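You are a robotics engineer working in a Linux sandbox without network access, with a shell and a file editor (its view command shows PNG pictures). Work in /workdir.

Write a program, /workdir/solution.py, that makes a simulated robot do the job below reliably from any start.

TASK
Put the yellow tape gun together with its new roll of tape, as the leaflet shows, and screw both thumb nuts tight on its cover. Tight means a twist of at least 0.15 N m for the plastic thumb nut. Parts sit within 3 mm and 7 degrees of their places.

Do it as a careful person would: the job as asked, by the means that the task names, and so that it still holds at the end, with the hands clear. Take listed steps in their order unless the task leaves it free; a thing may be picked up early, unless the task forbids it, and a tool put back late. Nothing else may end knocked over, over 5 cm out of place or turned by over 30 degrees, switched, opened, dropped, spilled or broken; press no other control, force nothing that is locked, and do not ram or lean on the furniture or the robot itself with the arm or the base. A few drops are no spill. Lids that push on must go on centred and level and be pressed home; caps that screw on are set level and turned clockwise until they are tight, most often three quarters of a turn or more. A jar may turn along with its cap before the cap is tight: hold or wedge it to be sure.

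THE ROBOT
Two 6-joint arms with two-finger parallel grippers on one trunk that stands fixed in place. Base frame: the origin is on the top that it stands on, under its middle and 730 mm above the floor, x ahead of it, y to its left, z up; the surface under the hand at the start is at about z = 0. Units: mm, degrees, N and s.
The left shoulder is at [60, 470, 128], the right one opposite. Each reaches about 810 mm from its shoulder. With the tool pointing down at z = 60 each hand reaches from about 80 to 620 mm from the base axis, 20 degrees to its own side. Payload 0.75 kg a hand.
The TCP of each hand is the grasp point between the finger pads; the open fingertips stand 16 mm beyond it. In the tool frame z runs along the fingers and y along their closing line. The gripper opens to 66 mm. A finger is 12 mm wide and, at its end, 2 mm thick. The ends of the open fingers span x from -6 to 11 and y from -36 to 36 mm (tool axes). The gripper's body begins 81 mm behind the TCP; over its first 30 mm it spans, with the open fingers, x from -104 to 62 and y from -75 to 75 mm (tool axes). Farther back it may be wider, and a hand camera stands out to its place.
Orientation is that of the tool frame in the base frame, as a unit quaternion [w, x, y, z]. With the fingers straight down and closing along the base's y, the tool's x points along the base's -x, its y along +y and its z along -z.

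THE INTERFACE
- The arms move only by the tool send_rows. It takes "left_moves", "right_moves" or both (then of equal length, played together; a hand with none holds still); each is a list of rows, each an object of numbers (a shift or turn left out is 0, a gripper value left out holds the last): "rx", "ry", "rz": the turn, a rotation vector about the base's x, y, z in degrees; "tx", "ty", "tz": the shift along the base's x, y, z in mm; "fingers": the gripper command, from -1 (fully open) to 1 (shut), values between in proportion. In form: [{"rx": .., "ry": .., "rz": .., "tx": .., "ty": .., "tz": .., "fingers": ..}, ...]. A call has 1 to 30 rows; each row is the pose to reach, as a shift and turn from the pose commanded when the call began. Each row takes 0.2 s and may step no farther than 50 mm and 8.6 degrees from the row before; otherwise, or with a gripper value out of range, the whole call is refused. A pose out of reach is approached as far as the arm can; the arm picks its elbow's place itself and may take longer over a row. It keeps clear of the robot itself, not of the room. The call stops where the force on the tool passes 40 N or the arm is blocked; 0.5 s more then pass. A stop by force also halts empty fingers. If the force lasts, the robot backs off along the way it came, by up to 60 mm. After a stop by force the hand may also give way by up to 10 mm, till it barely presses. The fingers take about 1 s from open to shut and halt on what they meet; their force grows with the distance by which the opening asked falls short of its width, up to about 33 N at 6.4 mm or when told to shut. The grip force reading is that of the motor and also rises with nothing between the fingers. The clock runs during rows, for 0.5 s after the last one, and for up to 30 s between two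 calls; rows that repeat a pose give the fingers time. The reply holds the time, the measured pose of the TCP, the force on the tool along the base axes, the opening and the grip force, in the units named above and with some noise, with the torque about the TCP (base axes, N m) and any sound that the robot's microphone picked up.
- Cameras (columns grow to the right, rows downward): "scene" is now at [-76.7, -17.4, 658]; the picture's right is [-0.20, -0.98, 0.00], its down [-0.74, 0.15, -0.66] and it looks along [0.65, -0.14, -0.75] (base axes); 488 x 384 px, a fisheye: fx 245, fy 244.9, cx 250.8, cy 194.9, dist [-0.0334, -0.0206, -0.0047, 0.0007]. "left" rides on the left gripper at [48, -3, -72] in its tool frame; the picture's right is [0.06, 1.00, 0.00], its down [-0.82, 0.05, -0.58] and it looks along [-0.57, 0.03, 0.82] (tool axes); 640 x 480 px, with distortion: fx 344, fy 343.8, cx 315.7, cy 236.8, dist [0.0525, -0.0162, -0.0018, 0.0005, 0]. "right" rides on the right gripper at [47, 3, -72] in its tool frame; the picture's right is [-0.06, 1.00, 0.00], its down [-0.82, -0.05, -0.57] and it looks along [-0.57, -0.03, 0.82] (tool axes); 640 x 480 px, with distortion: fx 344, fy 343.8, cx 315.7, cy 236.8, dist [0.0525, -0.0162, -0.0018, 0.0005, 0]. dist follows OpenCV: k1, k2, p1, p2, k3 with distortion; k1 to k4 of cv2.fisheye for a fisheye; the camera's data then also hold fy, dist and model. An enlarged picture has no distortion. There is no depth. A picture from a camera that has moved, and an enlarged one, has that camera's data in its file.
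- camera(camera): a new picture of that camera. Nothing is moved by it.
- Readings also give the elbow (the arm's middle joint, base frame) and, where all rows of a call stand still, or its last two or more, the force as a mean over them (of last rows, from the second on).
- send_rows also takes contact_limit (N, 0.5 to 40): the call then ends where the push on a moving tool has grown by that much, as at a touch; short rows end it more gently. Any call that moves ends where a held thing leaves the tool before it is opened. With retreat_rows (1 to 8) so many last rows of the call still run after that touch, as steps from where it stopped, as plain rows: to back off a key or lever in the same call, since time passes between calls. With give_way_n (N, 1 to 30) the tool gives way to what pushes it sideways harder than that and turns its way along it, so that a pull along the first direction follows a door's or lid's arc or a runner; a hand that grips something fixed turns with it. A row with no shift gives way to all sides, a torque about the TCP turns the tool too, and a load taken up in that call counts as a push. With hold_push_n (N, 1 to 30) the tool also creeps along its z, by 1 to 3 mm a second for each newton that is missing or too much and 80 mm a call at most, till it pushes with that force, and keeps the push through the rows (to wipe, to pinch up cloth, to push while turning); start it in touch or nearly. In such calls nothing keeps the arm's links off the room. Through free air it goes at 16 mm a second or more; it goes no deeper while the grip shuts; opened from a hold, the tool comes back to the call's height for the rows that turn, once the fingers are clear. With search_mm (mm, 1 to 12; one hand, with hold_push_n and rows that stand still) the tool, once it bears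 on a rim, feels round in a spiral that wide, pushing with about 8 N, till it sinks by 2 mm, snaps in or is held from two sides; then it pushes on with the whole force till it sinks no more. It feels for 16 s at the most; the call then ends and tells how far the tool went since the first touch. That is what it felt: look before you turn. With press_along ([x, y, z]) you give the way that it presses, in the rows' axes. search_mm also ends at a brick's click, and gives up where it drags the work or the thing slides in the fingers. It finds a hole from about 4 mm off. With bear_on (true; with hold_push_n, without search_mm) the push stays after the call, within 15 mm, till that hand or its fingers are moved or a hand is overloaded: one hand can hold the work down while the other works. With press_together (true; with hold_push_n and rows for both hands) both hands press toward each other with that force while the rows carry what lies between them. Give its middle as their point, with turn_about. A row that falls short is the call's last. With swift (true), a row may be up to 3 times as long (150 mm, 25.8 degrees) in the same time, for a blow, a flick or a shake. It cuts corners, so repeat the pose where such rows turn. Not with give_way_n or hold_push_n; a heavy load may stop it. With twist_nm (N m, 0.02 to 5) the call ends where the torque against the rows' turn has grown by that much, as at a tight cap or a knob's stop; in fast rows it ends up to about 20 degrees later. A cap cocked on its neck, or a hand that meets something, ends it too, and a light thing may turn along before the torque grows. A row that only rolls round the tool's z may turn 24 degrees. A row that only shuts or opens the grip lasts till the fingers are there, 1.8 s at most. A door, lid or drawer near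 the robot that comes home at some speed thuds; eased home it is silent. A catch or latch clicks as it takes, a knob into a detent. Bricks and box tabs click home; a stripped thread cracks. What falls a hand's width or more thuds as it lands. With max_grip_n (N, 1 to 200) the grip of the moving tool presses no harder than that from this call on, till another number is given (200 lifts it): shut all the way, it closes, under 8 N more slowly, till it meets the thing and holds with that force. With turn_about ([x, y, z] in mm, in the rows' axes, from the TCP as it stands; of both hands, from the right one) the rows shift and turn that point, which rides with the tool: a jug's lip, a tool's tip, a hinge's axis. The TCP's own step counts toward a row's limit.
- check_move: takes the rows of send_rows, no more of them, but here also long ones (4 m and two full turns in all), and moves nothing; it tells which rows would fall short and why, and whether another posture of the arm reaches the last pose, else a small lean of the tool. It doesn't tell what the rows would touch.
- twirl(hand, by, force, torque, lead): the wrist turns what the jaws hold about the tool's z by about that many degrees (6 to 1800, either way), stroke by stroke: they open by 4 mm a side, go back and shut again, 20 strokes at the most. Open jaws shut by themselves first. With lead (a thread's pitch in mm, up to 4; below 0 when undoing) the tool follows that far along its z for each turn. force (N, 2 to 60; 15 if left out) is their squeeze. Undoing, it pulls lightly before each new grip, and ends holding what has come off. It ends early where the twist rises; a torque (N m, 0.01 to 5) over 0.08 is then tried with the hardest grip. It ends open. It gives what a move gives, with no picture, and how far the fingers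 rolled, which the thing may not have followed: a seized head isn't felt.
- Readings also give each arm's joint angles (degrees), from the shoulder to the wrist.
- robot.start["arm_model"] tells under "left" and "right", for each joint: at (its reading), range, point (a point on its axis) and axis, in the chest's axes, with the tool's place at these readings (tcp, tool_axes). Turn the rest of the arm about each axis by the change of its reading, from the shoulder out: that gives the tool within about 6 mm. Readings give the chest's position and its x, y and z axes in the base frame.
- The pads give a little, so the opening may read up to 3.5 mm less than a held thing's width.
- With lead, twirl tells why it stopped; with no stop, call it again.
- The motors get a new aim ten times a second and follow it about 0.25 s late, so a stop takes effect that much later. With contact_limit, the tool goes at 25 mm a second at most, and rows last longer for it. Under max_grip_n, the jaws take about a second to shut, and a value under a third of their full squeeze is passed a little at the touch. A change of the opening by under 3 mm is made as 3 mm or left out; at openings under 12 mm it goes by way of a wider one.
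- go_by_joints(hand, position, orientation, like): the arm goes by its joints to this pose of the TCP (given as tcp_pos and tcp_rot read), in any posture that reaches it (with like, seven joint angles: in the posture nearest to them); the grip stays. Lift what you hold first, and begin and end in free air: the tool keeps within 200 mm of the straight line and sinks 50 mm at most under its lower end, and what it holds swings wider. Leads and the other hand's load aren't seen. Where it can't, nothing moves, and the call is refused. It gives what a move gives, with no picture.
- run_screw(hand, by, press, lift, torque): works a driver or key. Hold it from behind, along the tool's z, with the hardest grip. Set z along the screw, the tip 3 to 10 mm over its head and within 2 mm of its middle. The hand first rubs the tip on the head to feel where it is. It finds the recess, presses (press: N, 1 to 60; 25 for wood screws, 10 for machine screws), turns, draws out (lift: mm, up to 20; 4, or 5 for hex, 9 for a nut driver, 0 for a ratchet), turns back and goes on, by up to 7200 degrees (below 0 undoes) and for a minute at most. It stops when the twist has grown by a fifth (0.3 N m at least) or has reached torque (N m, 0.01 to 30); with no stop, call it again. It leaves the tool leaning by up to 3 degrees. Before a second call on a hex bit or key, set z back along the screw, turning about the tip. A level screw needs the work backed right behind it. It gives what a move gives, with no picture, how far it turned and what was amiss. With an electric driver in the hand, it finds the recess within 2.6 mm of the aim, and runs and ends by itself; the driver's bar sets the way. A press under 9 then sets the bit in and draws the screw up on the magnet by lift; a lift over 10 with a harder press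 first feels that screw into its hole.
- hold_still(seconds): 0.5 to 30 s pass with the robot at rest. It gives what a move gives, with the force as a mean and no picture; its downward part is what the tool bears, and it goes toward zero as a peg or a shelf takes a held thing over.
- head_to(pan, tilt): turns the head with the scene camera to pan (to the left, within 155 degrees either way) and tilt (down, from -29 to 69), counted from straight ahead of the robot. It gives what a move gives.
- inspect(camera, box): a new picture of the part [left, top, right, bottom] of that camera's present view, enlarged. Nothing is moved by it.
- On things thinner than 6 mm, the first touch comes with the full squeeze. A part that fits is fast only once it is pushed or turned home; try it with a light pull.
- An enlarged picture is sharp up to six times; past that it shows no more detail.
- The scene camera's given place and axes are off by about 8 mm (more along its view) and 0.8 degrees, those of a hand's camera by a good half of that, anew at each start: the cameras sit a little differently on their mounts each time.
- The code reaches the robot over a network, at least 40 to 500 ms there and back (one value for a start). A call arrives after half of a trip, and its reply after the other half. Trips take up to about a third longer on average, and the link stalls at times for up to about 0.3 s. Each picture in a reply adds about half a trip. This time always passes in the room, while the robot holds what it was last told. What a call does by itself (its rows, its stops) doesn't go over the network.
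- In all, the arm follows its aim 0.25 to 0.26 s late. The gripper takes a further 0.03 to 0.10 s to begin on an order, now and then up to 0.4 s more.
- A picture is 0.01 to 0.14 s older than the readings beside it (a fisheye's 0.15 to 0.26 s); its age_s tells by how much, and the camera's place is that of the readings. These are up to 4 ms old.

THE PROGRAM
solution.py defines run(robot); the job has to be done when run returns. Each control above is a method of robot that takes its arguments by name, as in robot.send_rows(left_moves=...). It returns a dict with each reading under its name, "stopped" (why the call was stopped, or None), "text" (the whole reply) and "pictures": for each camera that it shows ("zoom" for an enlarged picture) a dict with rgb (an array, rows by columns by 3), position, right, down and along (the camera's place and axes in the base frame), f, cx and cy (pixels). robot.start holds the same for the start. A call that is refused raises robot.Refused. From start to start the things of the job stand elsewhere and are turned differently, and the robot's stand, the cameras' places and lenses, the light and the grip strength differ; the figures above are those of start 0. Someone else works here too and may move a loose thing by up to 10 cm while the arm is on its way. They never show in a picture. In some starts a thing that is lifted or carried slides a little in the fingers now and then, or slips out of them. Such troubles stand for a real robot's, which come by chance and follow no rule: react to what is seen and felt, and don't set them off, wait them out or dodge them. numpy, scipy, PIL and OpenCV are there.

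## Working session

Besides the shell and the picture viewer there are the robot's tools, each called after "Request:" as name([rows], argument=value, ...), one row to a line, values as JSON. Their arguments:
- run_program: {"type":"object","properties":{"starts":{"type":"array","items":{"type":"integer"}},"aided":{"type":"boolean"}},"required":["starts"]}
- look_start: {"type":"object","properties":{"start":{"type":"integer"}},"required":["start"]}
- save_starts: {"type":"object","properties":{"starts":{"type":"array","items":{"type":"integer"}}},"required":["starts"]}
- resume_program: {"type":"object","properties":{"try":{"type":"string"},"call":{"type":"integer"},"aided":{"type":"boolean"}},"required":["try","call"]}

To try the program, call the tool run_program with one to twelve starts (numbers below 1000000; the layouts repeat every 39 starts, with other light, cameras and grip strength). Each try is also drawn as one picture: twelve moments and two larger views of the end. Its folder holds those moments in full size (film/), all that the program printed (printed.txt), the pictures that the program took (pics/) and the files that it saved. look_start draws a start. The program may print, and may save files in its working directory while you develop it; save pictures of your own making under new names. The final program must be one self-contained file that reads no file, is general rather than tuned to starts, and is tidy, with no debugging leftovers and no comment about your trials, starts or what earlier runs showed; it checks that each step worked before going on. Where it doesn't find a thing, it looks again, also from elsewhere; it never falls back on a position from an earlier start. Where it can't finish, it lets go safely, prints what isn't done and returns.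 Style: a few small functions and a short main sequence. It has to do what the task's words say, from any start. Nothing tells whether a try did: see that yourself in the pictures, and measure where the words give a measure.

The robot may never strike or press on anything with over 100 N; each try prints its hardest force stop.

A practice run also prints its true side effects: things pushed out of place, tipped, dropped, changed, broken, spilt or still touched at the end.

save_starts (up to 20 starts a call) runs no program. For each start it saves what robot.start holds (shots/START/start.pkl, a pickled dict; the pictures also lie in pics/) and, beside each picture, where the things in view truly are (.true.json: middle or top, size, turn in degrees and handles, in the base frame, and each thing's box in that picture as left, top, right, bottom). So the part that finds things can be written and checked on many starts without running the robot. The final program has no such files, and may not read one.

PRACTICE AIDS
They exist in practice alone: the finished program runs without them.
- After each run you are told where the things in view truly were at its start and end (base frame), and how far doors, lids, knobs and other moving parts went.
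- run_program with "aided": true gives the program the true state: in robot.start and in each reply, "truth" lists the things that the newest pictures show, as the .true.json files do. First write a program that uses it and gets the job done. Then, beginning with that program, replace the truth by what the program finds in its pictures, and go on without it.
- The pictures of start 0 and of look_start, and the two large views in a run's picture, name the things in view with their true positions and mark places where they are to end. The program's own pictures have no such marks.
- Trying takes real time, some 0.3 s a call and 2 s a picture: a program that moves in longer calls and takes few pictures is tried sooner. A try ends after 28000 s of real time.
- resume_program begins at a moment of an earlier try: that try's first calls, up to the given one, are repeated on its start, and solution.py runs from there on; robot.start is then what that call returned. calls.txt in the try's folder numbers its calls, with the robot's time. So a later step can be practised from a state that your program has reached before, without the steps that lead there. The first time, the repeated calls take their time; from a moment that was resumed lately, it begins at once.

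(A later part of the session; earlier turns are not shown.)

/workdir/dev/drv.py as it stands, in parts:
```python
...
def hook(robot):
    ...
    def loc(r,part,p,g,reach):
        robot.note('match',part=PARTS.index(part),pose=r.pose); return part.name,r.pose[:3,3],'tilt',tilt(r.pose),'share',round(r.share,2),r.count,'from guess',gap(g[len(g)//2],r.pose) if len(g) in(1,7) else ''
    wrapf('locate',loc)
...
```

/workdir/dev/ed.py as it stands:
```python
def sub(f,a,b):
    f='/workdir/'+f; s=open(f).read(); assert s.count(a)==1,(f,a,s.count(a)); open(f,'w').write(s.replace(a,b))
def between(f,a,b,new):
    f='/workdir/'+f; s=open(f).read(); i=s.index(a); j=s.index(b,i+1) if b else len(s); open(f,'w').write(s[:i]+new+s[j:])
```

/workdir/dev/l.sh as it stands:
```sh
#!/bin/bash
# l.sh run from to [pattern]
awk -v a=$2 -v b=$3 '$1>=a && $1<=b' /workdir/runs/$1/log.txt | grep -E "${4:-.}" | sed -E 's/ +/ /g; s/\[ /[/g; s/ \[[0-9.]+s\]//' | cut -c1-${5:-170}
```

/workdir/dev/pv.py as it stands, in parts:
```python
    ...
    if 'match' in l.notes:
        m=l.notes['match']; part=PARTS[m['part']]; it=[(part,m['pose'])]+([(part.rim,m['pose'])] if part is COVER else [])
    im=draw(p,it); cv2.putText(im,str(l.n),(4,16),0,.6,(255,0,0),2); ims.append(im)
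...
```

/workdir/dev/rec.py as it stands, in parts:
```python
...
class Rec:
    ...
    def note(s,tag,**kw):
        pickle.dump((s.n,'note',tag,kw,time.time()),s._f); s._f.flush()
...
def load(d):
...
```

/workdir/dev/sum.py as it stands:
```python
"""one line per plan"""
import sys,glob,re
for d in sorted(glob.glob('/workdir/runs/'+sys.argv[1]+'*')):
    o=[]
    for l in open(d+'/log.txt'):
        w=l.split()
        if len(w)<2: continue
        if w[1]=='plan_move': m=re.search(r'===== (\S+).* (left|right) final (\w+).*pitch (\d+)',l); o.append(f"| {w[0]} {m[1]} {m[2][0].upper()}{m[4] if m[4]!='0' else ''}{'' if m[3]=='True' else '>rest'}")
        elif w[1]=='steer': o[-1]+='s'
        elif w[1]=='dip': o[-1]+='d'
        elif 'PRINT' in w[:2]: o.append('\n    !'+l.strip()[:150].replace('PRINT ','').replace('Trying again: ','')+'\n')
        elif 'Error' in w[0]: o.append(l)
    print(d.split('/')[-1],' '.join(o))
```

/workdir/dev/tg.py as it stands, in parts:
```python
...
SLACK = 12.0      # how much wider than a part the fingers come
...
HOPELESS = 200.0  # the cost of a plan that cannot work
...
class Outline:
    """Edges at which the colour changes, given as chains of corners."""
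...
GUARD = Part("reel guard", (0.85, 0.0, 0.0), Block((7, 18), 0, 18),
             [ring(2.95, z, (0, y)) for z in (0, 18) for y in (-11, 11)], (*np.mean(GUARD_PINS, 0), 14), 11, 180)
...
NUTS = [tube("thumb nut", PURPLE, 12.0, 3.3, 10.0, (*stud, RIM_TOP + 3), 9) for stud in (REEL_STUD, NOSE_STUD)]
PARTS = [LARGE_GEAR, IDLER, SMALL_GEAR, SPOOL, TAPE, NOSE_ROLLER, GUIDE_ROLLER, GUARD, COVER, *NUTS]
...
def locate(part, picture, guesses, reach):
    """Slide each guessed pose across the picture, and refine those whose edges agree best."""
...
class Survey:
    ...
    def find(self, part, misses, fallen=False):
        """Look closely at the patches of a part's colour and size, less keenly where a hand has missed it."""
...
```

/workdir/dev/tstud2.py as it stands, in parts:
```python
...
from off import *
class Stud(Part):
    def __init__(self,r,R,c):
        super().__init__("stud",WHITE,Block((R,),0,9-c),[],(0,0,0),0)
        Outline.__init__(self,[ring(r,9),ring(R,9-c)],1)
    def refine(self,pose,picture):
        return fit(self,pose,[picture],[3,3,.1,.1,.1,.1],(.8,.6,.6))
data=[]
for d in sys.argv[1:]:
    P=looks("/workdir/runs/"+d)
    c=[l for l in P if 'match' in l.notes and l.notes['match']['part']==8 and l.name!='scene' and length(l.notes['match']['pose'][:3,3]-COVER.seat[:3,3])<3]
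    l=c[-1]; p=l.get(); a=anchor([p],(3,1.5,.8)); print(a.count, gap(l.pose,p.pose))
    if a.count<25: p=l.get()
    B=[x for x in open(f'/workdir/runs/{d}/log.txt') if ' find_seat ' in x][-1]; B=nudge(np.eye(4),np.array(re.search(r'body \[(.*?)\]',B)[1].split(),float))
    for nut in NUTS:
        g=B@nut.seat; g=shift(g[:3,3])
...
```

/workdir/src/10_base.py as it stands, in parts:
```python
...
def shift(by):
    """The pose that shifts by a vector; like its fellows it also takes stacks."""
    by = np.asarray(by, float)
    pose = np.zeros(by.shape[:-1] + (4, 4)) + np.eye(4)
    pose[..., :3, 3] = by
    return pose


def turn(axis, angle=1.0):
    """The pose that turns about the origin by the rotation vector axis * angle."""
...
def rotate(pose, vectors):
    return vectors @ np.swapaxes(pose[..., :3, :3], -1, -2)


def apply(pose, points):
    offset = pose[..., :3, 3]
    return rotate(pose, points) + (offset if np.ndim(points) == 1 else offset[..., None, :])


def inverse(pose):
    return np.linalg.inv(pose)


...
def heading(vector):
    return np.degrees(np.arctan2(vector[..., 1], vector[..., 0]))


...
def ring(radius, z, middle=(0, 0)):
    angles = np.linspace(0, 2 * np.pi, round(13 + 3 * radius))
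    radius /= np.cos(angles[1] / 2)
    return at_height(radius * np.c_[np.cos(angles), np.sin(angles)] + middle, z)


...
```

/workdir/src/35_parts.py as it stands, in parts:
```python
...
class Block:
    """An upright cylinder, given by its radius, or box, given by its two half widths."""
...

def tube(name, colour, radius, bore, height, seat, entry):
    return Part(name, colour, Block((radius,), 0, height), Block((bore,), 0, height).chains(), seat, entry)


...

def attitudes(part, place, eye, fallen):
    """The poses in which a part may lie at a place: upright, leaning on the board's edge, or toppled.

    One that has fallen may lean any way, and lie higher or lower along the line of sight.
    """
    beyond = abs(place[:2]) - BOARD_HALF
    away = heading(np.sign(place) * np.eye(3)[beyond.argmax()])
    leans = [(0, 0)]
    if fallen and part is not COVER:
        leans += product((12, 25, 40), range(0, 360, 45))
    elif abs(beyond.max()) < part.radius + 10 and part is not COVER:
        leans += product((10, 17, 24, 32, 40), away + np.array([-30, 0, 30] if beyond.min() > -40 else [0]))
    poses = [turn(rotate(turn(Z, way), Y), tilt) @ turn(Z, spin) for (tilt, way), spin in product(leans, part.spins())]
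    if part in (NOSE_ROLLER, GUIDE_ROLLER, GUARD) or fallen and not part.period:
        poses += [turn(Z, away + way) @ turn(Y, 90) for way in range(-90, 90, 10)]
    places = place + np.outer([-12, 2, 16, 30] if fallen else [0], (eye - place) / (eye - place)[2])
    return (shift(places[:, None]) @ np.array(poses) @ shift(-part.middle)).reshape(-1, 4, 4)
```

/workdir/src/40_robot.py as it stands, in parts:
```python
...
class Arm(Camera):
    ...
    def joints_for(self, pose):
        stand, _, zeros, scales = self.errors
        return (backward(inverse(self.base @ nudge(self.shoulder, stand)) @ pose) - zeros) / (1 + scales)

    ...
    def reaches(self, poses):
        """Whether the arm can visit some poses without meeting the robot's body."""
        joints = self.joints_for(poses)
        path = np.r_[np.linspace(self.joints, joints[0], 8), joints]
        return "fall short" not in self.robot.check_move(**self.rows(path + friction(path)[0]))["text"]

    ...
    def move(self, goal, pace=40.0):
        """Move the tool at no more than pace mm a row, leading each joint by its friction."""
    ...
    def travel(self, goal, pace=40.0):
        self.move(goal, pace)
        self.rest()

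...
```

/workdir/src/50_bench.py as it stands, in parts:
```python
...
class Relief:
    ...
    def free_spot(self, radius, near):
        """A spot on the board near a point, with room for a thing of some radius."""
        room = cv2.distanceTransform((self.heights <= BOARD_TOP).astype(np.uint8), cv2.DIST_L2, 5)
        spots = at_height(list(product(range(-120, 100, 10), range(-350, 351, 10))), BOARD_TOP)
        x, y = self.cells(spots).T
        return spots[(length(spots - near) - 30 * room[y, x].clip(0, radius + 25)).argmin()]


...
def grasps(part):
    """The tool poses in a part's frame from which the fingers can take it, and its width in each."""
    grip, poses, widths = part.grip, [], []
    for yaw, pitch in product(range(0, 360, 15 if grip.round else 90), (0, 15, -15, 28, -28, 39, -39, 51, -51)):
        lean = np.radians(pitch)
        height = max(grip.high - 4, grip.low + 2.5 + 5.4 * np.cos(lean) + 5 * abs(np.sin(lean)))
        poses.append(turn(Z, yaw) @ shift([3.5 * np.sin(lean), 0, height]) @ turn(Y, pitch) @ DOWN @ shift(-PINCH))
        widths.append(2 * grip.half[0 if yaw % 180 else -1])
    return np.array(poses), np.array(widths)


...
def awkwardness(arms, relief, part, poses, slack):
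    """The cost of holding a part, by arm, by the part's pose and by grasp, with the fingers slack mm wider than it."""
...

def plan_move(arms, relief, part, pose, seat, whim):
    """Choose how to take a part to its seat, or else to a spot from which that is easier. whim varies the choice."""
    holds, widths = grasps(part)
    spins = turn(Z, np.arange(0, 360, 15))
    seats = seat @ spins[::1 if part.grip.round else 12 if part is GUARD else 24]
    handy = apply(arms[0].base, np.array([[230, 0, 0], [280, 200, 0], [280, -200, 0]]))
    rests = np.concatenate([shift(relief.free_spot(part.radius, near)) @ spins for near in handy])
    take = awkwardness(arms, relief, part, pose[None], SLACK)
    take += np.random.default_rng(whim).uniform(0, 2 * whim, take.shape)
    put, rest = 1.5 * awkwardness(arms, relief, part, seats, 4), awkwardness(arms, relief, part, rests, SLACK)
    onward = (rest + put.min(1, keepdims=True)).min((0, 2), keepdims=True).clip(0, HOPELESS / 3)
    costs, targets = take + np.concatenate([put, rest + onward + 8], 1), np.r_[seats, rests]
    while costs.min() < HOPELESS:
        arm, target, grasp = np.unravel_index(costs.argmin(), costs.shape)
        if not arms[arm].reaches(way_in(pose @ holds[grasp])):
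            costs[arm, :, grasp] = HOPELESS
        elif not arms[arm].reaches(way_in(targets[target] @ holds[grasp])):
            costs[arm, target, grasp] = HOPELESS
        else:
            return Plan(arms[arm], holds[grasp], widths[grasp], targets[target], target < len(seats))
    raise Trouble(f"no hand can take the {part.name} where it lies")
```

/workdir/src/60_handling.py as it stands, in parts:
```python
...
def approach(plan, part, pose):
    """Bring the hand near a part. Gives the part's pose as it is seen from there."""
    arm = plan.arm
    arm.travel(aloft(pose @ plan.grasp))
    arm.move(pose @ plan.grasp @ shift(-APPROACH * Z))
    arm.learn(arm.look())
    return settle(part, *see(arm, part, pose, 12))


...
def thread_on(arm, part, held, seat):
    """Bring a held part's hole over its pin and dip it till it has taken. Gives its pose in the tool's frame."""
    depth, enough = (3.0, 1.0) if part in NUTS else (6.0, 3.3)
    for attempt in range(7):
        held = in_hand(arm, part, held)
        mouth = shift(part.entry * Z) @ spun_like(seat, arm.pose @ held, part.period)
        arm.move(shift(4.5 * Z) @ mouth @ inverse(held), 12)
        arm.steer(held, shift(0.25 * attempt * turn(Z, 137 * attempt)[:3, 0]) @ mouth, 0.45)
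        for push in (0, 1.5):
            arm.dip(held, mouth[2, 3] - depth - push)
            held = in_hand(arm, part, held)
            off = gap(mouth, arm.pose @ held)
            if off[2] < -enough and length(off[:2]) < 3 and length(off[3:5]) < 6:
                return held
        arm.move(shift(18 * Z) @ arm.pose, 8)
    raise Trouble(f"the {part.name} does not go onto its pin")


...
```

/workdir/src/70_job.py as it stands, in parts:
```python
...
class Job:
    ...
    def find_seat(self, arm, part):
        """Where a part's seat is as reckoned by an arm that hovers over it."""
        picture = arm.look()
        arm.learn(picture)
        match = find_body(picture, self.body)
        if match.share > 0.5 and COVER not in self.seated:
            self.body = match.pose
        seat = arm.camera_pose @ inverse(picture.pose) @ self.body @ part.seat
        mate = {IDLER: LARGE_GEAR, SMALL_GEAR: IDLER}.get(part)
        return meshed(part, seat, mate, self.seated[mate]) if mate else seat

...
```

```bash
cd /workdir; python3 dev/sum.py 023;python3 dev/sum.py 024; awk '/plan_move ===== thumb/{c++} c==2' runs/024_start33/log.txt | grep -E "dip|in_hand|steer|find_seat| move " | head -50 | sed -E 's/ +/ /g; s/\[ /[/g; s/ \[[0-9.]+s\]//; s/dq.*//' | cut -c1-150
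```

```text
023_start0 | 65 large Rsd | 112 idler Rssd | 195 small Rsd | 298 take-up R 
    !305 the take-up spool is not where it was seen.
 | 331 take-up Rsd | 372 tape Rsd | 414 nose L15dsdsds 
    !432 the fingers did not close on the nose roller.
 | 447 nose L15 
    !454 the nose roller is not where it was seen.
 | 473 nose L15 
    !480 the nose roller is not where it was seen.
 | 517 nose R15sd | 594 guide Rsd | 636 reel R28sd | 684 cover L>rest | 716 cover L28sd | 752 thumb R15sddsddsddsddsddsdd | 863 thumb L15sddsddsdsdsdsdsssdsdsdsdsdsdssdsdsdsdsdsdsdsdssdsdsdsdsds 
    !1134 something is in the way of the left hand.
sds 
    !1158 The tape gun is put together and both thumb nuts are tight.

023_start10 | 64 large Rsd | 111 idler Rssd | 157 small Rsd | 205 take-up Rsd | 247 tape Rdssd | 297 nose L51>rest 
    !304 the nose roller is not where it was seen.
 | 321 nose L51>rest 
    !328 the nose roller is not where it was seen.
 | 346 nose R39>rest 
    !353 the nose roller is not where it was seen.
 | 373 nose R39>rest 
    !380 the nose roller is not where it was seen.
 | 396 nose L51>rest 
    !403 the nose roller is not where it was seen.
 | 421 nose R39>rest 
    !428 the nose roller is not where it was seen.
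 | 448 nose R39>rest 
    !455 the nose roller is not where it was seen.
 | 473 nose R39>rest 
    !480 the nose roller is not where it was seen.
 | 494 nose R51>rest 
    !502 the nose roller is not where it was seen.
 | 518 nose R39>rest 
    !525 the nose roller is not where it was seen.
 | 541 nose R39>rest 
    !548 the nose roller is not where it was seen.
 | 564 nose R39>rest 
    !571 the nose roller is not where it was seen.
 
    !571 Stopped: too many tries with the nose roller. Not done: fit the nose roller, fit the guide roller, fit the reel guard, fit the cover, fit th

023_start22 | 65 large Rssd | 110 idler Rsd | 153 small Rsd | 198 take-up R39sd | 241 tape Rssd | 329 nose Rsdd | 372 guide R15sdd | 411 reel R28sd | 450 cover L28sd 
    !483 the cover does not sit in its place.
 
    !497 the cover is not in sight.
 
    !511 the cover is not in sight.
 
    !525 the cover is not in sight.
 
    !539 the cover is not in sight.
 
    !553 the cover is not in sight.
 
    !567 the cover is not in sight.
 
    !581 the cover is not in sight.
 
    !595 the cover is not in sight.
 
    !609 the cover is not in sight.
 
    !623 the cover is not in sight.
 
    !637 the cover is not in sight.
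 
    !637 Stopped: too many tries with the cover. Not done: fit the cover, fit the thumb nut, fit the thumb nut, tighten the thumb nut, tighten the th

023_start5 | 87 large Rsd | 135 idler R15sd | 222 small R15sd | 307 take-up R15sd | 350 tape R28dssd | 399 nose Lsd | 440 guide R15sdd | 488 reel R51>restds | 524 reel R28sd | 562 cover L15 
    !569 the cover is not where it was seen.
 | 581 cover L15 
    !588 the cover is not where it was seen.
 | 601 cover L15 
    !608 the cover is not where it was seen.
 | 621 cover L15 
    !628 the cover is not where it was seen.
 | 643 cover L15sd | 680 thumb Rsdd | 716 thumb Lsddsdsdsdsdsdsdsdsdsdsdss 
    !977 The tape gun is put together and both thumb nuts are tight.

024_start10 | 64 large Rssd | 109 idler R 
    !116 the idler gear is not where it should be.
 | 134 idler Rssd | 177 small Rssd | 225 take-up Rssd | 267 tape Rssd | 313 nose L51>restd 
    !328 the left arm halted: out of reach.
 | 345 nose L51>restd 
    !360 the left arm halted: out of reach.
 | 376 nose L51>rest 
    !390 the left arm halted: out of reach.
 | 406 nose L51>restd 
    !421 the left arm halted: out of reach.
 | 483 nose R51>rest 
    !488 the right arm halted: out of reach.
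 | 549 nose R51>rest 
    !554 the right arm halted: out of reach.
 | 615 nose R51>rest 
    !620 the right arm halted: out of reach.
 | 636 nose L51>restd 
    !651 the left arm halted: out of reach.
 | 668 nose L51>rest 
    !682 the left arm halted: out of reach.
 | 742 nose R51>rest 
    !747 the right arm halted: out of reach.
 | 763 nose L51>rest 
    !777 the left arm halted: out of reach.
 | 794 nose L51>rest 
    !807 the left arm halted: out of reach.
 
    !807 Stopped: too many tries with the nose roller. Not yet fast in the gun: nose roller, guide roller, reel guard, cover, thumb nut, thumb nut

024_start22 | 65 large Rssd | 110 idler Rssd | 153 small Rssdd | 201 take-up R39ssd | 251 tape Rdssd | 297 nose Rssd | 337 guide R15ssd | 377 reel R28ssdd | 418 cover L28ssd | 455 thumb Rssdssssssssds | 585 thumb L15ssddsddsdddssdsdssssss 
    !739 The tape gun is put together and both thumb nuts are tight.

024_start27 | 64 large Rssd | 109 idler Rssd | 157 small Rssd | 206 take-up Rssdd | 251 tape Rssd | 294 nose R15ssd | 336 guide Rssd | 378 reel R28ssd | 416 cover L28ssd | 453 thumb Rssdssdssssssss | 580 thumb L15ssddsddsddsddsddsddsdd 
    !669 the thumb nut does not go onto its pin.
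 | 678 thumb L15ssddsddsddsddsddsddsdd 
    !769 the thumb nut does not go onto its pin.
 | 778 thumb L15ssddsddsddsddsddsddsdd 
    !879 the thumb nut does not go onto its pin.
 | 888 thumb L15ssddsddsddsddsddsddsdd 
    !978 the thumb nut does not go onto its pin.
 | 987 thumb L15ssddsddsddsddsddsddsdd 
    !1075 the thumb nut does not go onto its pin.
 | 1084 thumb L15ssddsddsddsdsssdsssssdss 
    !1234 The tape gun is put together and both thumb nuts are tight.

024_start33 | 64 large R15ssd | 109 idler Rssd | 154 small Rssd | 199 take-up Rssd | 245 tape Rssd | 284 nose Lssd | 326 guide L51ssd | 368 reel R28ssd | 406 cover L15ssd | 449 thumb Rssdsssssssss | 568 thumb L15ssddsddsddsddsddsddsdd 
    !662 the thumb nut does not go onto its pin.
 | 671 thumb L15ssddsddsddsddsddsddsdd 
    !762 the thumb nut does not go onto its pin.
 | 771 thumb L15ssddsddsddsddsddsddsdd 
    !858 the thumb nut does not go onto its pin.
 | 867 thumb L15ssddsddsddsddsddsddsdd 
    !975 the thumb nut does not go onto its pin.
 | 982 thumb L15ssddsddsddsddsddsddsdd 
    !1095 the thumb nut does not go onto its pin.
 | 1102 thumb L15ssddsddsddsddsddsddsdd 
    !1202 the thumb nut does not go onto its pin.
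 | 1209 thumb L15dssddsddsddssssdssssds 
    !1353 The tape gun is put together and both thumb nuts are tight.

569 left move [-130. 242. 105.] err [0.45 -0.54 1.12 -0.15 -0.3 -0.38] 
571 left move [-157. 232. 73.] err [-1.08 1.54 -0.92 0.32 -0.03 -0.03] 
575 left move [-154. 238. 44.] err [-0.23 0.94 -0.14 0.26 0.06 0.25] 
576 left move [-152. 242. 29.] err [-0.33 -0.2 -0.68 0.3 0.06 0.1 ] 
576 steer left [-0.33 -0.2 -0.68 0.3 0.06 0.1 ]
578 left move [-152. 241. 73.] err [0.19 -1.16 1.13 -0.34 -0.06 -0.19] 
579 left move [-130. 240. 105.] err [1.9 -0.39 0.29 -0.09 -0.16 -0.14] 
580 left move [21. 91. 88.] err [0.03 0.04 -1.76 0.19 0.16 0.03] 
582 find_seat [27.98 89.06 39.94] body [-0.71 -0.2 -0.02 0. 0.01 0.26]
583 in_hand thumb nut [3.37 -0.06 17.29] change [0.91 -0.08 -1.58 0.97 -1.02 0.03] open 21.9
584 left move [20. 91. 69.] err [-1.88 0.29 0.22 0.05 -0.07 -0.15] 
593 steer left [0.04 -0.99 4.56 -0.62 -0.55 -0.15]
594 dip at [28.1 87.96 50.3 ] wanted z 45.9
595 in_hand thumb nut [3.07 -0.03 17.67] change [-0.3 0.04 0.38 0.19 -0. 0.07] open 21.6
596 dip at [28.21 87.69 49.77] wanted z 44.4
597 in_hand thumb nut [2.94 -0.02 17.92] change [-0.14 0. 0.25 0.12 0.11 0.01] open 21.6
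598 left move [20. 90. 84.] err [-0.02 -0.76 0.74 -0.24 0.1 -0.24] 
599 in_hand thumb nut [2.87 -0.03 18.04] change [-0.06 -0.01 0.11 -0.01 -0.02 -0.01] open 21.6
600 left move [21. 91. 70.] err [0.23 1.03 -1.78 0.03 0.29 0.09] 
602 steer left [0.22 -0.12 2.9 -0.2 0.2 -0.08]
603 dip at [28.37 88.58 49.53] wanted z 45.9
604 in_hand thumb nut [2.83 -0.02 18.14] change [-0.05 0.01 0.1 0.01 0.16 -0.02] open 21.6
605 dip at [28.64 87.64 49.41] wanted z 44.4
606 in_hand thumb nut [2.79 -0.01 18.23] change [-0.04 0.01 0.1 0.03 0.17 -0.04] open 21.6
607 left move [21. 90. 84.] err [-0.52 -0.89 1.16 -0.26 0.01 -0.23] 
608 in_hand thumb nut [2.78 -0.01 18.27] change [-0.01 0. 0.04 -0.04 0. -0.06] open 21.6
609 left move [21. 91. 70.] err [0.62 -0.93 1.39 -0.14 0.09 0.21] 
609 steer left [0.56 -0.45 5.88 -0.14 0.09 0.21]
610 dip at [28.8 88.25 49.15] wanted z 45.9
611 in_hand thumb nut [2.72 -0. 18.33] change [-0.05 0.01 0.05 -0.01 0.14 -0.06] open 21.6
612 dip at [29.06 87.36 48.99] wanted z 44.4
613 in_hand thumb nut [2.7 0.01 18.39] change [-0.03 0.01 0.07 0.01 0.11 -0.06] open 21.6
614 left move [22. 90. 84.] err [-0.54 -0.81 -1.55 -0.15 0.11 -0.11] 
615 in_hand thumb nut [2.72 0. 18.36] change [0.02 -0.01 -0.03 -0. -0.14 -0.05] open 21.6
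616 left move [21. 91. 70.] err [0.48 0.67 -0.89 0.12 -0.03 0.21] 
617 steer left [0.34 -0.4 4.64 -0.01 -0.14 0.18]
618 dip at [29.28 89.54 48.87] wanted z 45.9
619 in_hand thumb nut [2.68 0.01 18.4 ] change [-0.03 0.01 0.05 -0.01 0.12 -0.06] open 21.6
620 dip at [29.66 89.07 48.85] wanted z 44.4
621 in_hand thumb nut [2.66 0.02 18.44] change [-0.02 0. 0.03 0.01 0.02 -0.05] open 21.6
622 left move [22. 91. 84.] err [-0.15 -2.3 2.07 -0.41 -0.09 -0.12] 
623 in_hand thumb nut [2.66 0.03 18.44] change [-0. 0.01 0. 0.01 -0.05 -0.06] open 21.6
624 left move [21. 91. 70.] err [-0.07 0.79 -1.53 0.13 0.12 0.11] 
626 steer left [0.33 -0.27 3.6 -0.06 0.26 -0.03]
627 dip at [27.21 89.05 49.83] wanted z 45.9
628 in_hand thumb nut [2.66 0.02 18.42] change [-0. -0.01 -0.02 -0.02 0.01 -0.06] open 21.6
629 dip at [27.6 88.25 49.15] wanted z 44.4
630 in_hand thumb nut [2.63 0.04 18.45] change [-0.03 0.02 0.03 0.01 0.08 -0.05] open 21.6
631 left move [21. 90. 84.] err [-0.65 -0.61 -1.46 -0.24 0.13 -0.25] 
632 in_hand thumb nut [2.64 0.03 18.46] change [0.01 -0.01 0.01 0.02 -0.06 -0.05] open 21.6
```

```bash
cd /workdir; dev/l.sh 024_start33 1222 1275 "dip|in_hand|steer|find_seat| move |locate" 130 | sed 's/dq.*//' | grep -v "from guess" ; ls runs/024_start33 | head -30
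```

```text
1222 left move [-130. 244. 105.] err [0.41 0.87 1.26 -0.35 -0.03 0.08] 
1223 left move [21. 91. 88.] err [-1.06 -0.21 -1.27 -0.04 0.17 -0.08] 
1225 find_seat [28.21 89.25 40.06] body [-0.71 -0.2 -0.02 0. 0.01 0.26]
1226 in_hand thumb nut [0.8 0.16 20.14] change [-0.28 0.17 -0.03 -0.2 -0.06 -0.15] open 21.6
1227 left move [22. 91. 73.] err [1.91 1.17 4.25 -0.12 -0.26 -0.1 ] 
1234 steer left [1.13 -1.17 11.31 -0.4 -0.81 -0.48]
1235 dip at [31.16 89.19 56.61] wanted z 46.1
1236 in_hand thumb nut [0.78 0.18 20.14] change [-0.02 0.02 -0.01 -0.04 -0.13 -0.09] open 21.6
1237 dip at [31.77 89.28 56.04] wanted z 44.6
1238 in_hand thumb nut [0.75 0.18 20.15] change [-0.03 0. 0.01 -0.01 -0.06 -0.1 ] open 21.6
1239 left move [26. 91. 93.] err [0.47 -0.12 2.62 -0.18 -0.23 -0.2 ] 
1240 in_hand thumb nut [0.82 0.13 19.8 ] change [0.07 -0.05 -0.35 0.48 -1.44 -0.15] open 21.6
1241 left move [22. 91. 72.] err [2.22 0.38 2.73 0.03 -0.65 -0.12] 
1243 steer left [0.63 -1.17 9.9 0.25 -0.94 -0.41]
1244 dip at [30.23 88.16 57.43] wanted z 46.1
1245 in_hand thumb nut [0.66 0.06 19.89] change [-0.16 -0.07 0.09 0.11 -0.08 0.06] open 21.6
1246 dip at [31.37 88.33 55.86] wanted z 44.6
1247 in_hand thumb nut [0.61 0.05 19.98] change [-0.05 -0.01 0.08 0.11 0.08 0.04] open 21.6
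1248 left move [25. 90. 93.] err [0.49 0.28 -0.07 0.04 -0.17 -0.08] 
1249 in_hand thumb nut [0.58 0.05 20.02] change [-0.03 0. 0.04 0.03 0.01 -0.02] open 21.6
1250 left move [22. 91. 73.] err [0.5 1.14 -0.62 0.02 0.01 -0.1 ] 
1251 steer left [0.29 -0.18 4.55 -0.28 0.04 -0.39]
1252 dip at [27.97 89.34 48.95] wanted z 46.1
1253 in_hand thumb nut [0.59 0.03 20.04] change [0. -0.02 0.02 0.05 0.22 -0. ] open 21.6
1254 dip at [28.36 89.43 46.01] wanted z 44.6
1255 in_hand thumb nut [0.61 0.06 20.04] change [0.03 0.03 0. -0.03 0.16 -0.03] open 21.6
1257 left move [22. 91. 95.] err [-0. -1.77 0.26 -0.23 0.1 -0.11] 
1260 left move [23. 90. 145.] err [-0.08 -0.62 -0.58 -0.08 0.18 -0.01] 
1262 left move [29. 89. 105.] err [0.59 -0.19 1.34 -0.06 -0.14 0.08] 
1263 find_seat [27.96 89.22 39.97] body [-0.71 -0.2 -0.02 0. 0.01 0.26]
1265 left move [28. 90. 105.] err [-0.88 -1.02 3.63 -0.43 -0.22 0.01] 
1270 left move [28. 90. 65.] err [-0.18 -0.71 0.91 -0.41 -0.04 -0.18] 
1270 steer left [-0.18 -0.71 0.91 -0.41 -0.04 -0.18]
calls.txt
film
film.png
log.pkl
log.txt
pics
printed.txt
solution.py
state1095.pkl
state1202.pkl
state137.pkl
state183.pkl
state230.pkl
state270.pkl
state312.pkl
state356.pkl
state395.pkl
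state439.pkl
state45.pkl
state559.pkl
state662.pkl
state762.pkl
state858.pkl
state91.pkl
state975.pkl
```

```bash
cd /workdir; dev/l.sh 024_start10 305 392 "plan|dip|steer|PRINT| move |locate nose|fingers|reaches" 210 | sed 's/dq.*//'; python3 - <<'E'
import sys; sys.path.insert(0,'/workdir/dev')
from rec import load
for e in load('/workdir/runs/024_start10'):
    if e[1]=='send_rows' and 'out of reach' in e[3]['text']:
        t=e[3]['text']; i=t.find('out of reach'); print(e[0],len(list(e[2].values())[0]),t[max(0,i-150):i+250].replace('\n',' '))
E
```

```text
308 locate nose roller [-170.96 202.78 13.23] tilt 90.1 share 0.96 107 from guess
309 reaches right False
310 reaches left True
311 reaches left False
312 reaches left True
313 reaches left True
313 plan_move ===== nose roller left final False w 21.1 target [-100. 170. 11.] q take [-96. 24. 112. 64. 46. -147.] q put [-89. 47. 71. 51. 81. 64.] pitch 51.0
314 left move [-130. 208. 105.] err [0.31 -1.22 2.03 -0.37 0.07 0.19] 
316 left move [-217. 221. 54.] err [0.48 0.98 -0.61 0.2 -0.29 0.09] 
318 locate nose roller [-168.5 203.03 9.23] tilt 90.3 share 0.92 101 from guess [1. -0.02 -0.34 -0.04 0.16 0.25]
319 fingers 33.1 33.0
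320 left move [-198. 212. 33.] err [-0.32 -1.13 0.02 -0.16 0.1 -0.05] 
321 left move [-187. 208. 21.] err [-0.46 -0.18 2.57 -0.01 -0.01 0.15] 
322 dip at [-188.22 207.38 23.94] wanted z 21.2
324 fingers 39.0 38.6
325 left move [-189. 206. 55.] err [0.29 -2.29 3.36 -0.56 -0.08 -0.09] 
326 fingers 66.0 65.9
327 left move [-130. 203. 145.] err [0.76 -1.93 4.25 -0.41 0.04 -0.18] 
328 PRINT Trying again: the left arm halted: out of reach.
340 locate nose roller [-171.02 202.81 13.43] tilt 90.2 share 0.95 106 from guess
341 reaches right False
342 reaches left True
343 reaches left False
344 reaches left True
345 reaches left True
345 plan_move ===== nose roller left final False w 21.1 target [-100. 170. 11.] q take [-96. 24. 112. 65. 46. -147.] q put [-89. 47. 71. 51. 81. 64.] pitch 51.0
346 left move [-130. 208. 105.] err [-0.11 -0.68 1.31 -0.46 -0.06 0.1 ] 
348 left move [-217. 221. 54.] err [0.23 1.46 -0.07 0.11 -0.12 0.08] 
350 locate nose roller [-168.76 203.13 9.46] tilt 90.3 share 0.92 101 from guess [0.82 0.05 -0.31 -0.04 0.22 0.28]
351 fingers 33.1 33.0
352 left move [-198. 213. 33.] err [0.17 -0.64 0.25 0.03 0.04 0.1 ] 
353 left move [-188. 208. 22.] err [-0.59 -0.41 2.42 -0.32 0.02 0.24] 
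354 dip at [-188.33 207.67 23.96] wanted z 21.5
356 fingers 39.0 38.2
357 left move [-189. 206. 55.] err [-0.52 -3.79 3.72 -0.6 0.06 -0. ] 
358 fingers 66.0 65.9
359 left move [-130. 203. 145.] err [0.4 -3.01 3.92 -0.63 -0.1 0.03] 
360 PRINT Trying again: the left arm halted: out of reach.
372 locate nose roller [-170.96 202.83 13.29] tilt 90.2 share 0.96 107 from guess
373 reaches left True
374 reaches left False
375 reaches left True
376 reaches left True
376 plan_move ===== nose roller left final False w 21.1 target [-100. 170. 11.] q take [-96. 24. 112. 64. 46. -147.] q put [-89. 47. 71. 51. 81. 64.] pitch 51.0
377 left move [-130. 208. 105.] err [0.19 -1.06 2.06 -0.33 -0.06 0.24] 
379 left move [-217. 221. 54.] err [-0.57 1.09 -0.5 0.13 -0.34 -0.14] 
381 locate nose roller [-168.73 203.29 9.25] tilt 90.2 share 0.93 102 from guess [0.77 0.2 -0.35 -0.04 0.29 0.2 ]
382 fingers 33.1 33.0
383 left move [-198. 213. 33.] err [0. -0.19 0.06 0.01 -0.12 0.09] 
384 left move [-188. 208. 21.] err [-0.07 -0.55 2.83 -0.15 -0.16 0.06] 
386 fingers 39.0 38.0
387 left move [-188. 206. 55.] err [-0.72 -3. 2.82 -0.44 0.19 -0.1 ] 
388 fingers 66.0 65.9
389 left move [-130. 203. 145.] err [0.63 -2.07 2.94 -0.51 0.16 0.01] 
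390 PRINT Trying again: the left arm halted: out of reach.
323 6 3] left_opening: 33.0 left_grip_force: 0.1 left_joint angles: [96.0, 24.1, 0.0, 111.2, -63.5, 46.4, 146.3] left_elbow: [42.0, 293.9, 378.0] left hand out of reach, approached as far as the arm can: row 3 (row 3: the arm would meet the robot's body; short by 3.0 mm and 0.0 degrees) right_tcp_pos: [340.7, -470.2, 258.1] right_tcp_rot: [-0.002, 0.001, 1.0, -0.001] right_force: [3.5, -0.4, 0.0] right_
355 6 2] left_opening: 33.0 left_grip_force: 0.1 left_joint angles: [96.0, 24.1, 0.0, 111.3, -63.7, 46.4, 146.7] left_elbow: [41.0, 293.9, 378.1] left hand out of reach, approached as far as the arm can: row 4 (row 4: the arm would meet the robot's body; short by 4.0 mm and 0.0 degrees) right_tcp_pos: [339.5, -470.1, 259.8] right_tcp_rot: [0.0, 0.001, 1.0, -0.001] right_force: [2.6, 0.0, 1.3] right_torq
385 6 8] left_opening: 33.0 left_grip_force: 0.1 left_joint angles: [95.9, 24.1, 0.0, 111.3, -63.9, 46.3, 146.4] left_elbow: [42.0, 294.0, 377.1] left hand out of reach, approached as far as the arm can: row 4 (row 4: the arm would meet the robot's body; short by 3.0 mm and 0.0 degrees) right_tcp_pos: [339.2, -470.0, 260.4] right_tcp_rot: [0.002, 0.001, 1.0, -0.001] right_force: [0.0, 0.3, -1.0] right_t
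416 6 5] left_opening: 33.0 left_grip_force: 0.0 left_joint angles: [96.0, 24.1, 0.0, 111.3, -63.9, 46.0, 146.2] left_elbow: [42.1, 294.0, 377.9] left hand out of reach, approached as far as the arm can: row 2 (row 2: the arm would meet the robot's body; short by 3.0 mm and 1.0 degrees) right_tcp_pos: [339.0, -469.8, 260.8] right_tcp_rot: [0.003, 0.001, 1.0, -0.001] right_force: [0.3, -0.1, -0.5] right_
486 9 ght_opening: 65.9 right_grip_force: 0.0 right_joint angles: [96.5, 34.6, 0.0, 79.4, -40.7, 75.0, 114.2] right_elbow: [35.0, -251.9, 341.1] right hand out of reach, approached as far as the arm can: row 6 (row 6: the arm would meet the robot's body; short by 4.0 mm and 0.0 degrees) right joints allow a turn about the tool's z of: [30.0, -70.0] chest position: [-0.0, 0.1, 128.0] chest axes: [[1.0, 0
552 9 ght_opening: 65.9 right_grip_force: 0.1 right_joint angles: [96.5, 26.3, 0.0, 95.3, -49.6, 59.4, 132.3] right_elbow: [39.0, -284.9, 370.1] right hand out of reach, approached as far as the arm can: row 6 (row 6: the arm would meet the robot's body; short by 9.0 mm and 0.0 degrees) right joints allow a turn about the tool's z of: [40.0, -60.0] chest position: [-0.0, 0.1, 128.0] chest axes: [[1.0, 0
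618 9 ght_opening: 65.9 right_grip_force: 0.0 right_joint angles: [96.6, 26.0, 0.0, 95.5, -49.4, 59.3, 132.1] right_elbow: [38.8, -285.8, 372.1] right hand out of reach, approached as far as the arm can: row 6 (row 6: the arm would meet the robot's body; short by 9.0 mm and 0.0 degrees) right joints allow a turn about the tool's z of: [40.0, -60.0] chest position: [-0.0, 0.1, 128.0] chest axes: [[1.0, 0
646 6 5] left_opening: 33.0 left_grip_force: 0.1 left_joint angles: [96.0, 23.9, 0.0, 111.7, -64.4, 46.1, 147.8] left_elbow: [41.9, 294.8, 378.0] left hand out of reach, approached as far as the arm can: row 4 (row 4: the arm would meet the robot's body; short by 3.0 mm and 0.0 degrees) right_tcp_pos: [340.4, -469.9, 258.5] right_tcp_rot: [-0.001, -0.001, 1.0, -0.002] right_force: [3.3, 0.6, 0.2] right_
677 6 6] left_opening: 33.0 left_grip_force: 0.0 left_joint angles: [96.0, 23.9, 0.0, 111.6, -64.3, 45.9, 147.5] left_elbow: [41.9, 295.0, 377.8] left hand out of reach, approached as far as the arm can: row 4 (row 4: the arm would meet the robot's body; short by 3.0 mm and 0.0 degrees) right_tcp_pos: [339.5, -470.0, 259.8] right_tcp_rot: [0.001, -0.001, 1.0, -0.002] right_force: [2.5, 0.4, 0.0] right_t
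745 9 ght_opening: 65.9 right_grip_force: 0.0 right_joint angles: [96.6, 26.3, 0.0, 95.5, -49.7, 59.4, 132.6] right_elbow: [39.2, -284.8, 371.0] right hand out of reach, approached as far as the arm can: row 6 (row 6: the arm would meet the robot's body; short by 9.0 mm and 0.0 degrees) right joints allow a turn about the tool's z of: [40.0, -60.0] chest position: [-0.0, 0.1, 128.0] chest axes: [[1.0, 0
772 6 5] left_opening: 32.8 left_grip_force: 0.0 left_joint angles: [96.0, 24.1, 0.0, 111.4, -64.2, 46.2, 147.5] left_elbow: [41.0, 294.0, 378.1] left hand out of reach, approached as far as the arm can: row 4 (row 4: the arm would meet the robot's body; short by 4.0 mm and 0.0 degrees) right_tcp_pos: [340.6, -470.0, 258.3] right_tcp_rot: [-0.002, 0.0, 1.0, -0.001] right_force: [2.4, 0.4, 1.0] right_tor
802 9 9] left_opening: 32.8 left_grip_force: 0.0 left_joint angles: [96.5, 23.8, 0.0, 111.3, -63.9, 46.6, 147.4] left_elbow: [40.1, 295.0, 378.1] left hand out of reach, approached as far as the arm can: row 6 (row 6: the arm would meet the robot's body; short by 5.0 mm and 0.0 degrees) right_tcp_pos: [339.6, -469.9, 259.6] right_tcp_rot: [0.0, 0.0, 1.0, -0.001] right_force: [2.0, 0.2, 0.6] right_torque
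```

```bash
cd /workdir; python3 - <<'E'
import sys; sys.path.insert(0,'dev')
from ed import *
sub('src/35_parts.py','''def tube(name,''','''class Stud(Part):
    """The chamfered end of a stud, in the frame of its nut's seat."""

    def __init__(self):
        super().__init__("stud", None, Block((3,), 0, 7.4), [], 0 * Z, 0)
        Outline.__init__(self, [ring(2, 8.4), ring(2, 8.4), ring(3, 7.4)], 1.0)

    def refine(self, pose, picture):
        sight = apply(pose, 8.4 * Z) - picture.eye
        pose = shift(sight / sight[2] * (RIM_TOP + 3 - pose[2, 3])) @ pose
        return fit(self, pose, [picture], [3, 3, 0.01, 0.01, 0.01, 0.01], (0.8, 0.6, 0.6))


def tube(name,''')
sub('src/35_parts.py','''def attitudes(part, place, eye, fallen):''','''def off_board(place):
    """The heading that leads off the board at a place."""
    return heading(np.sign(place) * np.eye(3)[(abs(place[:2]) - BOARD_HALF).argmax()])


def toppled(place, spread):
    """The turns of a part that has toppled with its top off the board, give or take some angle."""
    return turn(Z, off_board(place) + np.arange(-spread, spread, 10)) @ turn(Y, 90)


def attitudes(part, place, eye, fallen):''')
sub('src/35_parts.py','''    beyond = abs(place[:2]) - BOARD_HALF
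    away = heading(np.sign(place) * np.eye(3)[beyond.argmax()])
    leans = [(0, 0)]
''','''    beyond, leans = abs(place[:2]) - BOARD_HALF, [(0, 0)]
''')
sub('src/35_parts.py','away + np.array([-30','off_board(place) + np.array([-30')
sub('src/35_parts.py','poses += [turn(Z, away + way) @ turn(Y, 90) for way in range(-90, 90, 10)]','poses += list(toppled(place, 90))')
between('src/50_bench.py','    for yaw, pitch in product(range(0, 360, 15 if','        widths.append(','''    pitches = np.array([[15, 0.9], [28, 1.6], [39, 2.2], [51, 2.7], [90, 1.5]])
    for yaw, (pitch, aside) in product(range(0, 360, 15 if grip.round else 90), [(0, 0), *pitches, *-pitches]):
        lean = np.radians(pitch)
        height = max(grip.high - 4, grip.low + 2.5 + 5.4 * np.cos(lean) + 5 * abs(np.sin(lean)))
        poses.append(turn(Z, yaw) @ shift([aside, 0, height]) @ turn(Y, pitch) @ DOWN @ shift(-PINCH))
''')
E
cat dev/ed.py; sed -n '/^def grasps/,/^def raised/p' src/50_bench.py
```

```text
def sub(f,a,b):
    f='/workdir/'+f; s=open(f).read(); assert s.count(a)==1,(f,a,s.count(a)); open(f,'w').write(s.replace(a,b))
def between(f,a,b,new):
    f='/workdir/'+f; s=open(f).read(); i=s.index(a); j=s.index(b,i+1) if b else len(s); open(f,'w').write(s[:i]+new+s[j:])
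def grasps(part):
    """The tool poses in a part's frame from which the fingers can take it, and its width in each."""
    grip, poses, widths = part.grip, [], []
    pitches = np.array([[15, 0.9], [28, 1.6], [39, 2.2], [51, 2.7], [90, 1.5]])
    for yaw, (pitch, aside) in product(range(0, 360, 15 if grip.round else 90), [(0, 0), *pitches, *-pitches]):
        lean = np.radians(pitch)
        height = max(grip.high - 4, grip.low + 2.5 + 5.4 * np.cos(lean) + 5 * abs(np.sin(lean)))
        poses.append(turn(Z, yaw) @ shift([aside, 0, height]) @ turn(Y, pitch) @ DOWN @ shift(-PINCH))
        widths.append(2 * grip.half[0 if yaw % 180 else -1])
    return np.array(poses), np.array(widths)


def raised(pose):
```

```bash
cd /workdir; python3 - <<'E'
import sys; sys.path.insert(0,'dev')
from ed import *
between('src/50_bench.py','def plan_move(','    while costs.min()','''def resting_poses(relief, base, part, lying):
    """The poses in which a part can be set down at handy, free spots: upright and, if it is lying, also so."""
    poses = []
    for near in apply(base, np.array([[230, 0, 0], [280, 200, 0], [280, -200, 0]])):
        spot = relief.free_spot(part.radius, near)
        turns = [*turn(Z, np.arange(0, 360, 15)), *(toppled(spot, 70) if lying else [])]
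        poses += [shift(spot - rotate(pose, part.bulk)[:, 2].min() * Z) @ pose for pose in turns]
    return np.array(poses)


def plan_move(arms, relief, part, pose, seat, whim):
    """Choose how to take a part to its seat, or else to a spot from which that is easier. whim varies the choice."""
    holds, widths = grasps(part)
    seats = seat @ turn(Z, np.arange(0, 360, 15 if part.grip.round else 180 if part is GUARD else 360))
    rests = resting_poses(relief, arms[0].base, part, pose[2, 2] < 0.5)
    take = awkwardness(arms, relief, part, pose[None], SLACK)
    take += np.random.default_rng(whim).uniform(0, 2 * whim, take.shape)
    put, rest = 1.5 * awkwardness(arms, relief, part, seats, 4), awkwardness(arms, relief, part, rests, SLACK)
    ends = put
    for _ in range(2):
        onward = (rest + ends.min(1, keepdims=True)).min((0, 2), keepdims=True).clip(0, HOPELESS / 3)
        ends = np.concatenate([put, rest + 8 + onward], 1)
    costs, targets = take + ends, np.r_[seats, rests]
''')
sub('src/40_robot.py','''        """Whether the arm can visit some poses without meeting the robot's body."""
        joints = self.joints_for(poses)
''','''        """Whether the arm can visit some poses with room to spare from the robot's body."""
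        joints = self.joints_for(np.r_[poses, shift([-8, 0, -6]) @ poses[::-1]])
''')
sub('src/60_handling.py','arm.move(shift(18 * Z) @ arm.pose, 8)','arm.move(shift((5 - off[2]) * Z) @ arm.pose, 8)')
sub('src/70_job.py','''        seat = arm.camera_pose @ inverse(picture.pose) @ self.body @ part.seat
''','''        seat = self.body @ part.seat
        if part in NUTS and part not in self.seated:
            stud = locate(Stud(), picture, seat[None], 4.5)
            seat = stud.pose if stud.share > 0.25 else seat
        seat = arm.camera_pose @ inverse(picture.pose) @ seat
''')
sub('src/70_job.py','''        arm = plan.arm
        arm.travel(shift((70 - plan.target[2, 3]) * Z) @ plan.target @ plan.grasp, 25)
''','''        arm, hover = plan.arm, shift((70 - plan.target[2, 3]) * Z) @ plan.target @ plan.grasp
        arm.travel(shift(hover[:3, 0] * [-20, -20, 0]) @ hover if part in NUTS else hover, 25)
''')
sub('dev/drv.py',"robot.note('match',part=PARTS.index(part),pose=r.pose)","robot.note('match',part=PARTS.index(part) if part in PARTS else -1,pose=r.pose)")
sub('dev/pv.py',"part=PARTS[m['part']];","part=PARTS[m['part']] if m['part']>=0 else Stud();")
E
bash dev/build.sh; python3 -c "
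import sys; sys.path.insert(0,'dev'); import tg; print(tg.Stud().middle)"; cat dev/chk.py | head -30; cp dev/main.py solution.py
```

```text
[0.  0.  3.7]
import sys,re,glob; sys.path.insert(0,'dev')
from rec import load
from tg import *
np.set_printoptions(precision=1,suppress=True,linewidth=200)
def trace_cmd(d):
    cmd={}; out=[]
    for e in load(d):
        if e[1]=='go_by_joints':
            p=shift(e[2]['position']); p[:3,:3]=Rotation.from_quat(np.roll(e[2]['orientation'],-1)).as_matrix(); cmd[e[2]['hand']]=p
        if e[1]=='send_rows':
            for h in('left','right'):
                if h+'_moves' in e[2] and h in cmd:
                    rows=np.array([[r.get(k,0) for k in("tx","ty","tz","rx","ry","rz")] for r in e[2][h+'_moves']],float)
                    P=nudge(cmd[h],rows); cmd[h]=P[-1]
                    sh=shift([60,470*(1 if h=='left' else -1),128])
                    p=shift(e[3][h+'_tcp_pos']); p[:3,:3]=Rotation.from_quat(np.roll(e[3][h+'_tcp_rot'],-1)).as_matrix()
                    out.append((e[0],h,backward(inverse(sh)@P),backward(inverse(sh)@p),p,e[3]))
    return out
if __name__=='__main__':
    for n,h,Q,q,p,r in trace_cmd('runs/021_start10'):
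        if 464<=n<=472: print(n,len(Q),Q[-1],q-Q[-1],Q.min(0),Q.max(0),r[h+'_force'],r['clock'])
    for d in sorted(glob.glob('runs/02*')+glob.glob('runs/01[5-9]*')):
        try: T=trace_cmd(d)
        except Exception: continue
        for n,h,Q,q,p,r in T:
            if 'body' in r['text']: print(d,n,h,q,p[:3,3],re.findall(r'short by.*',r['text']))
```

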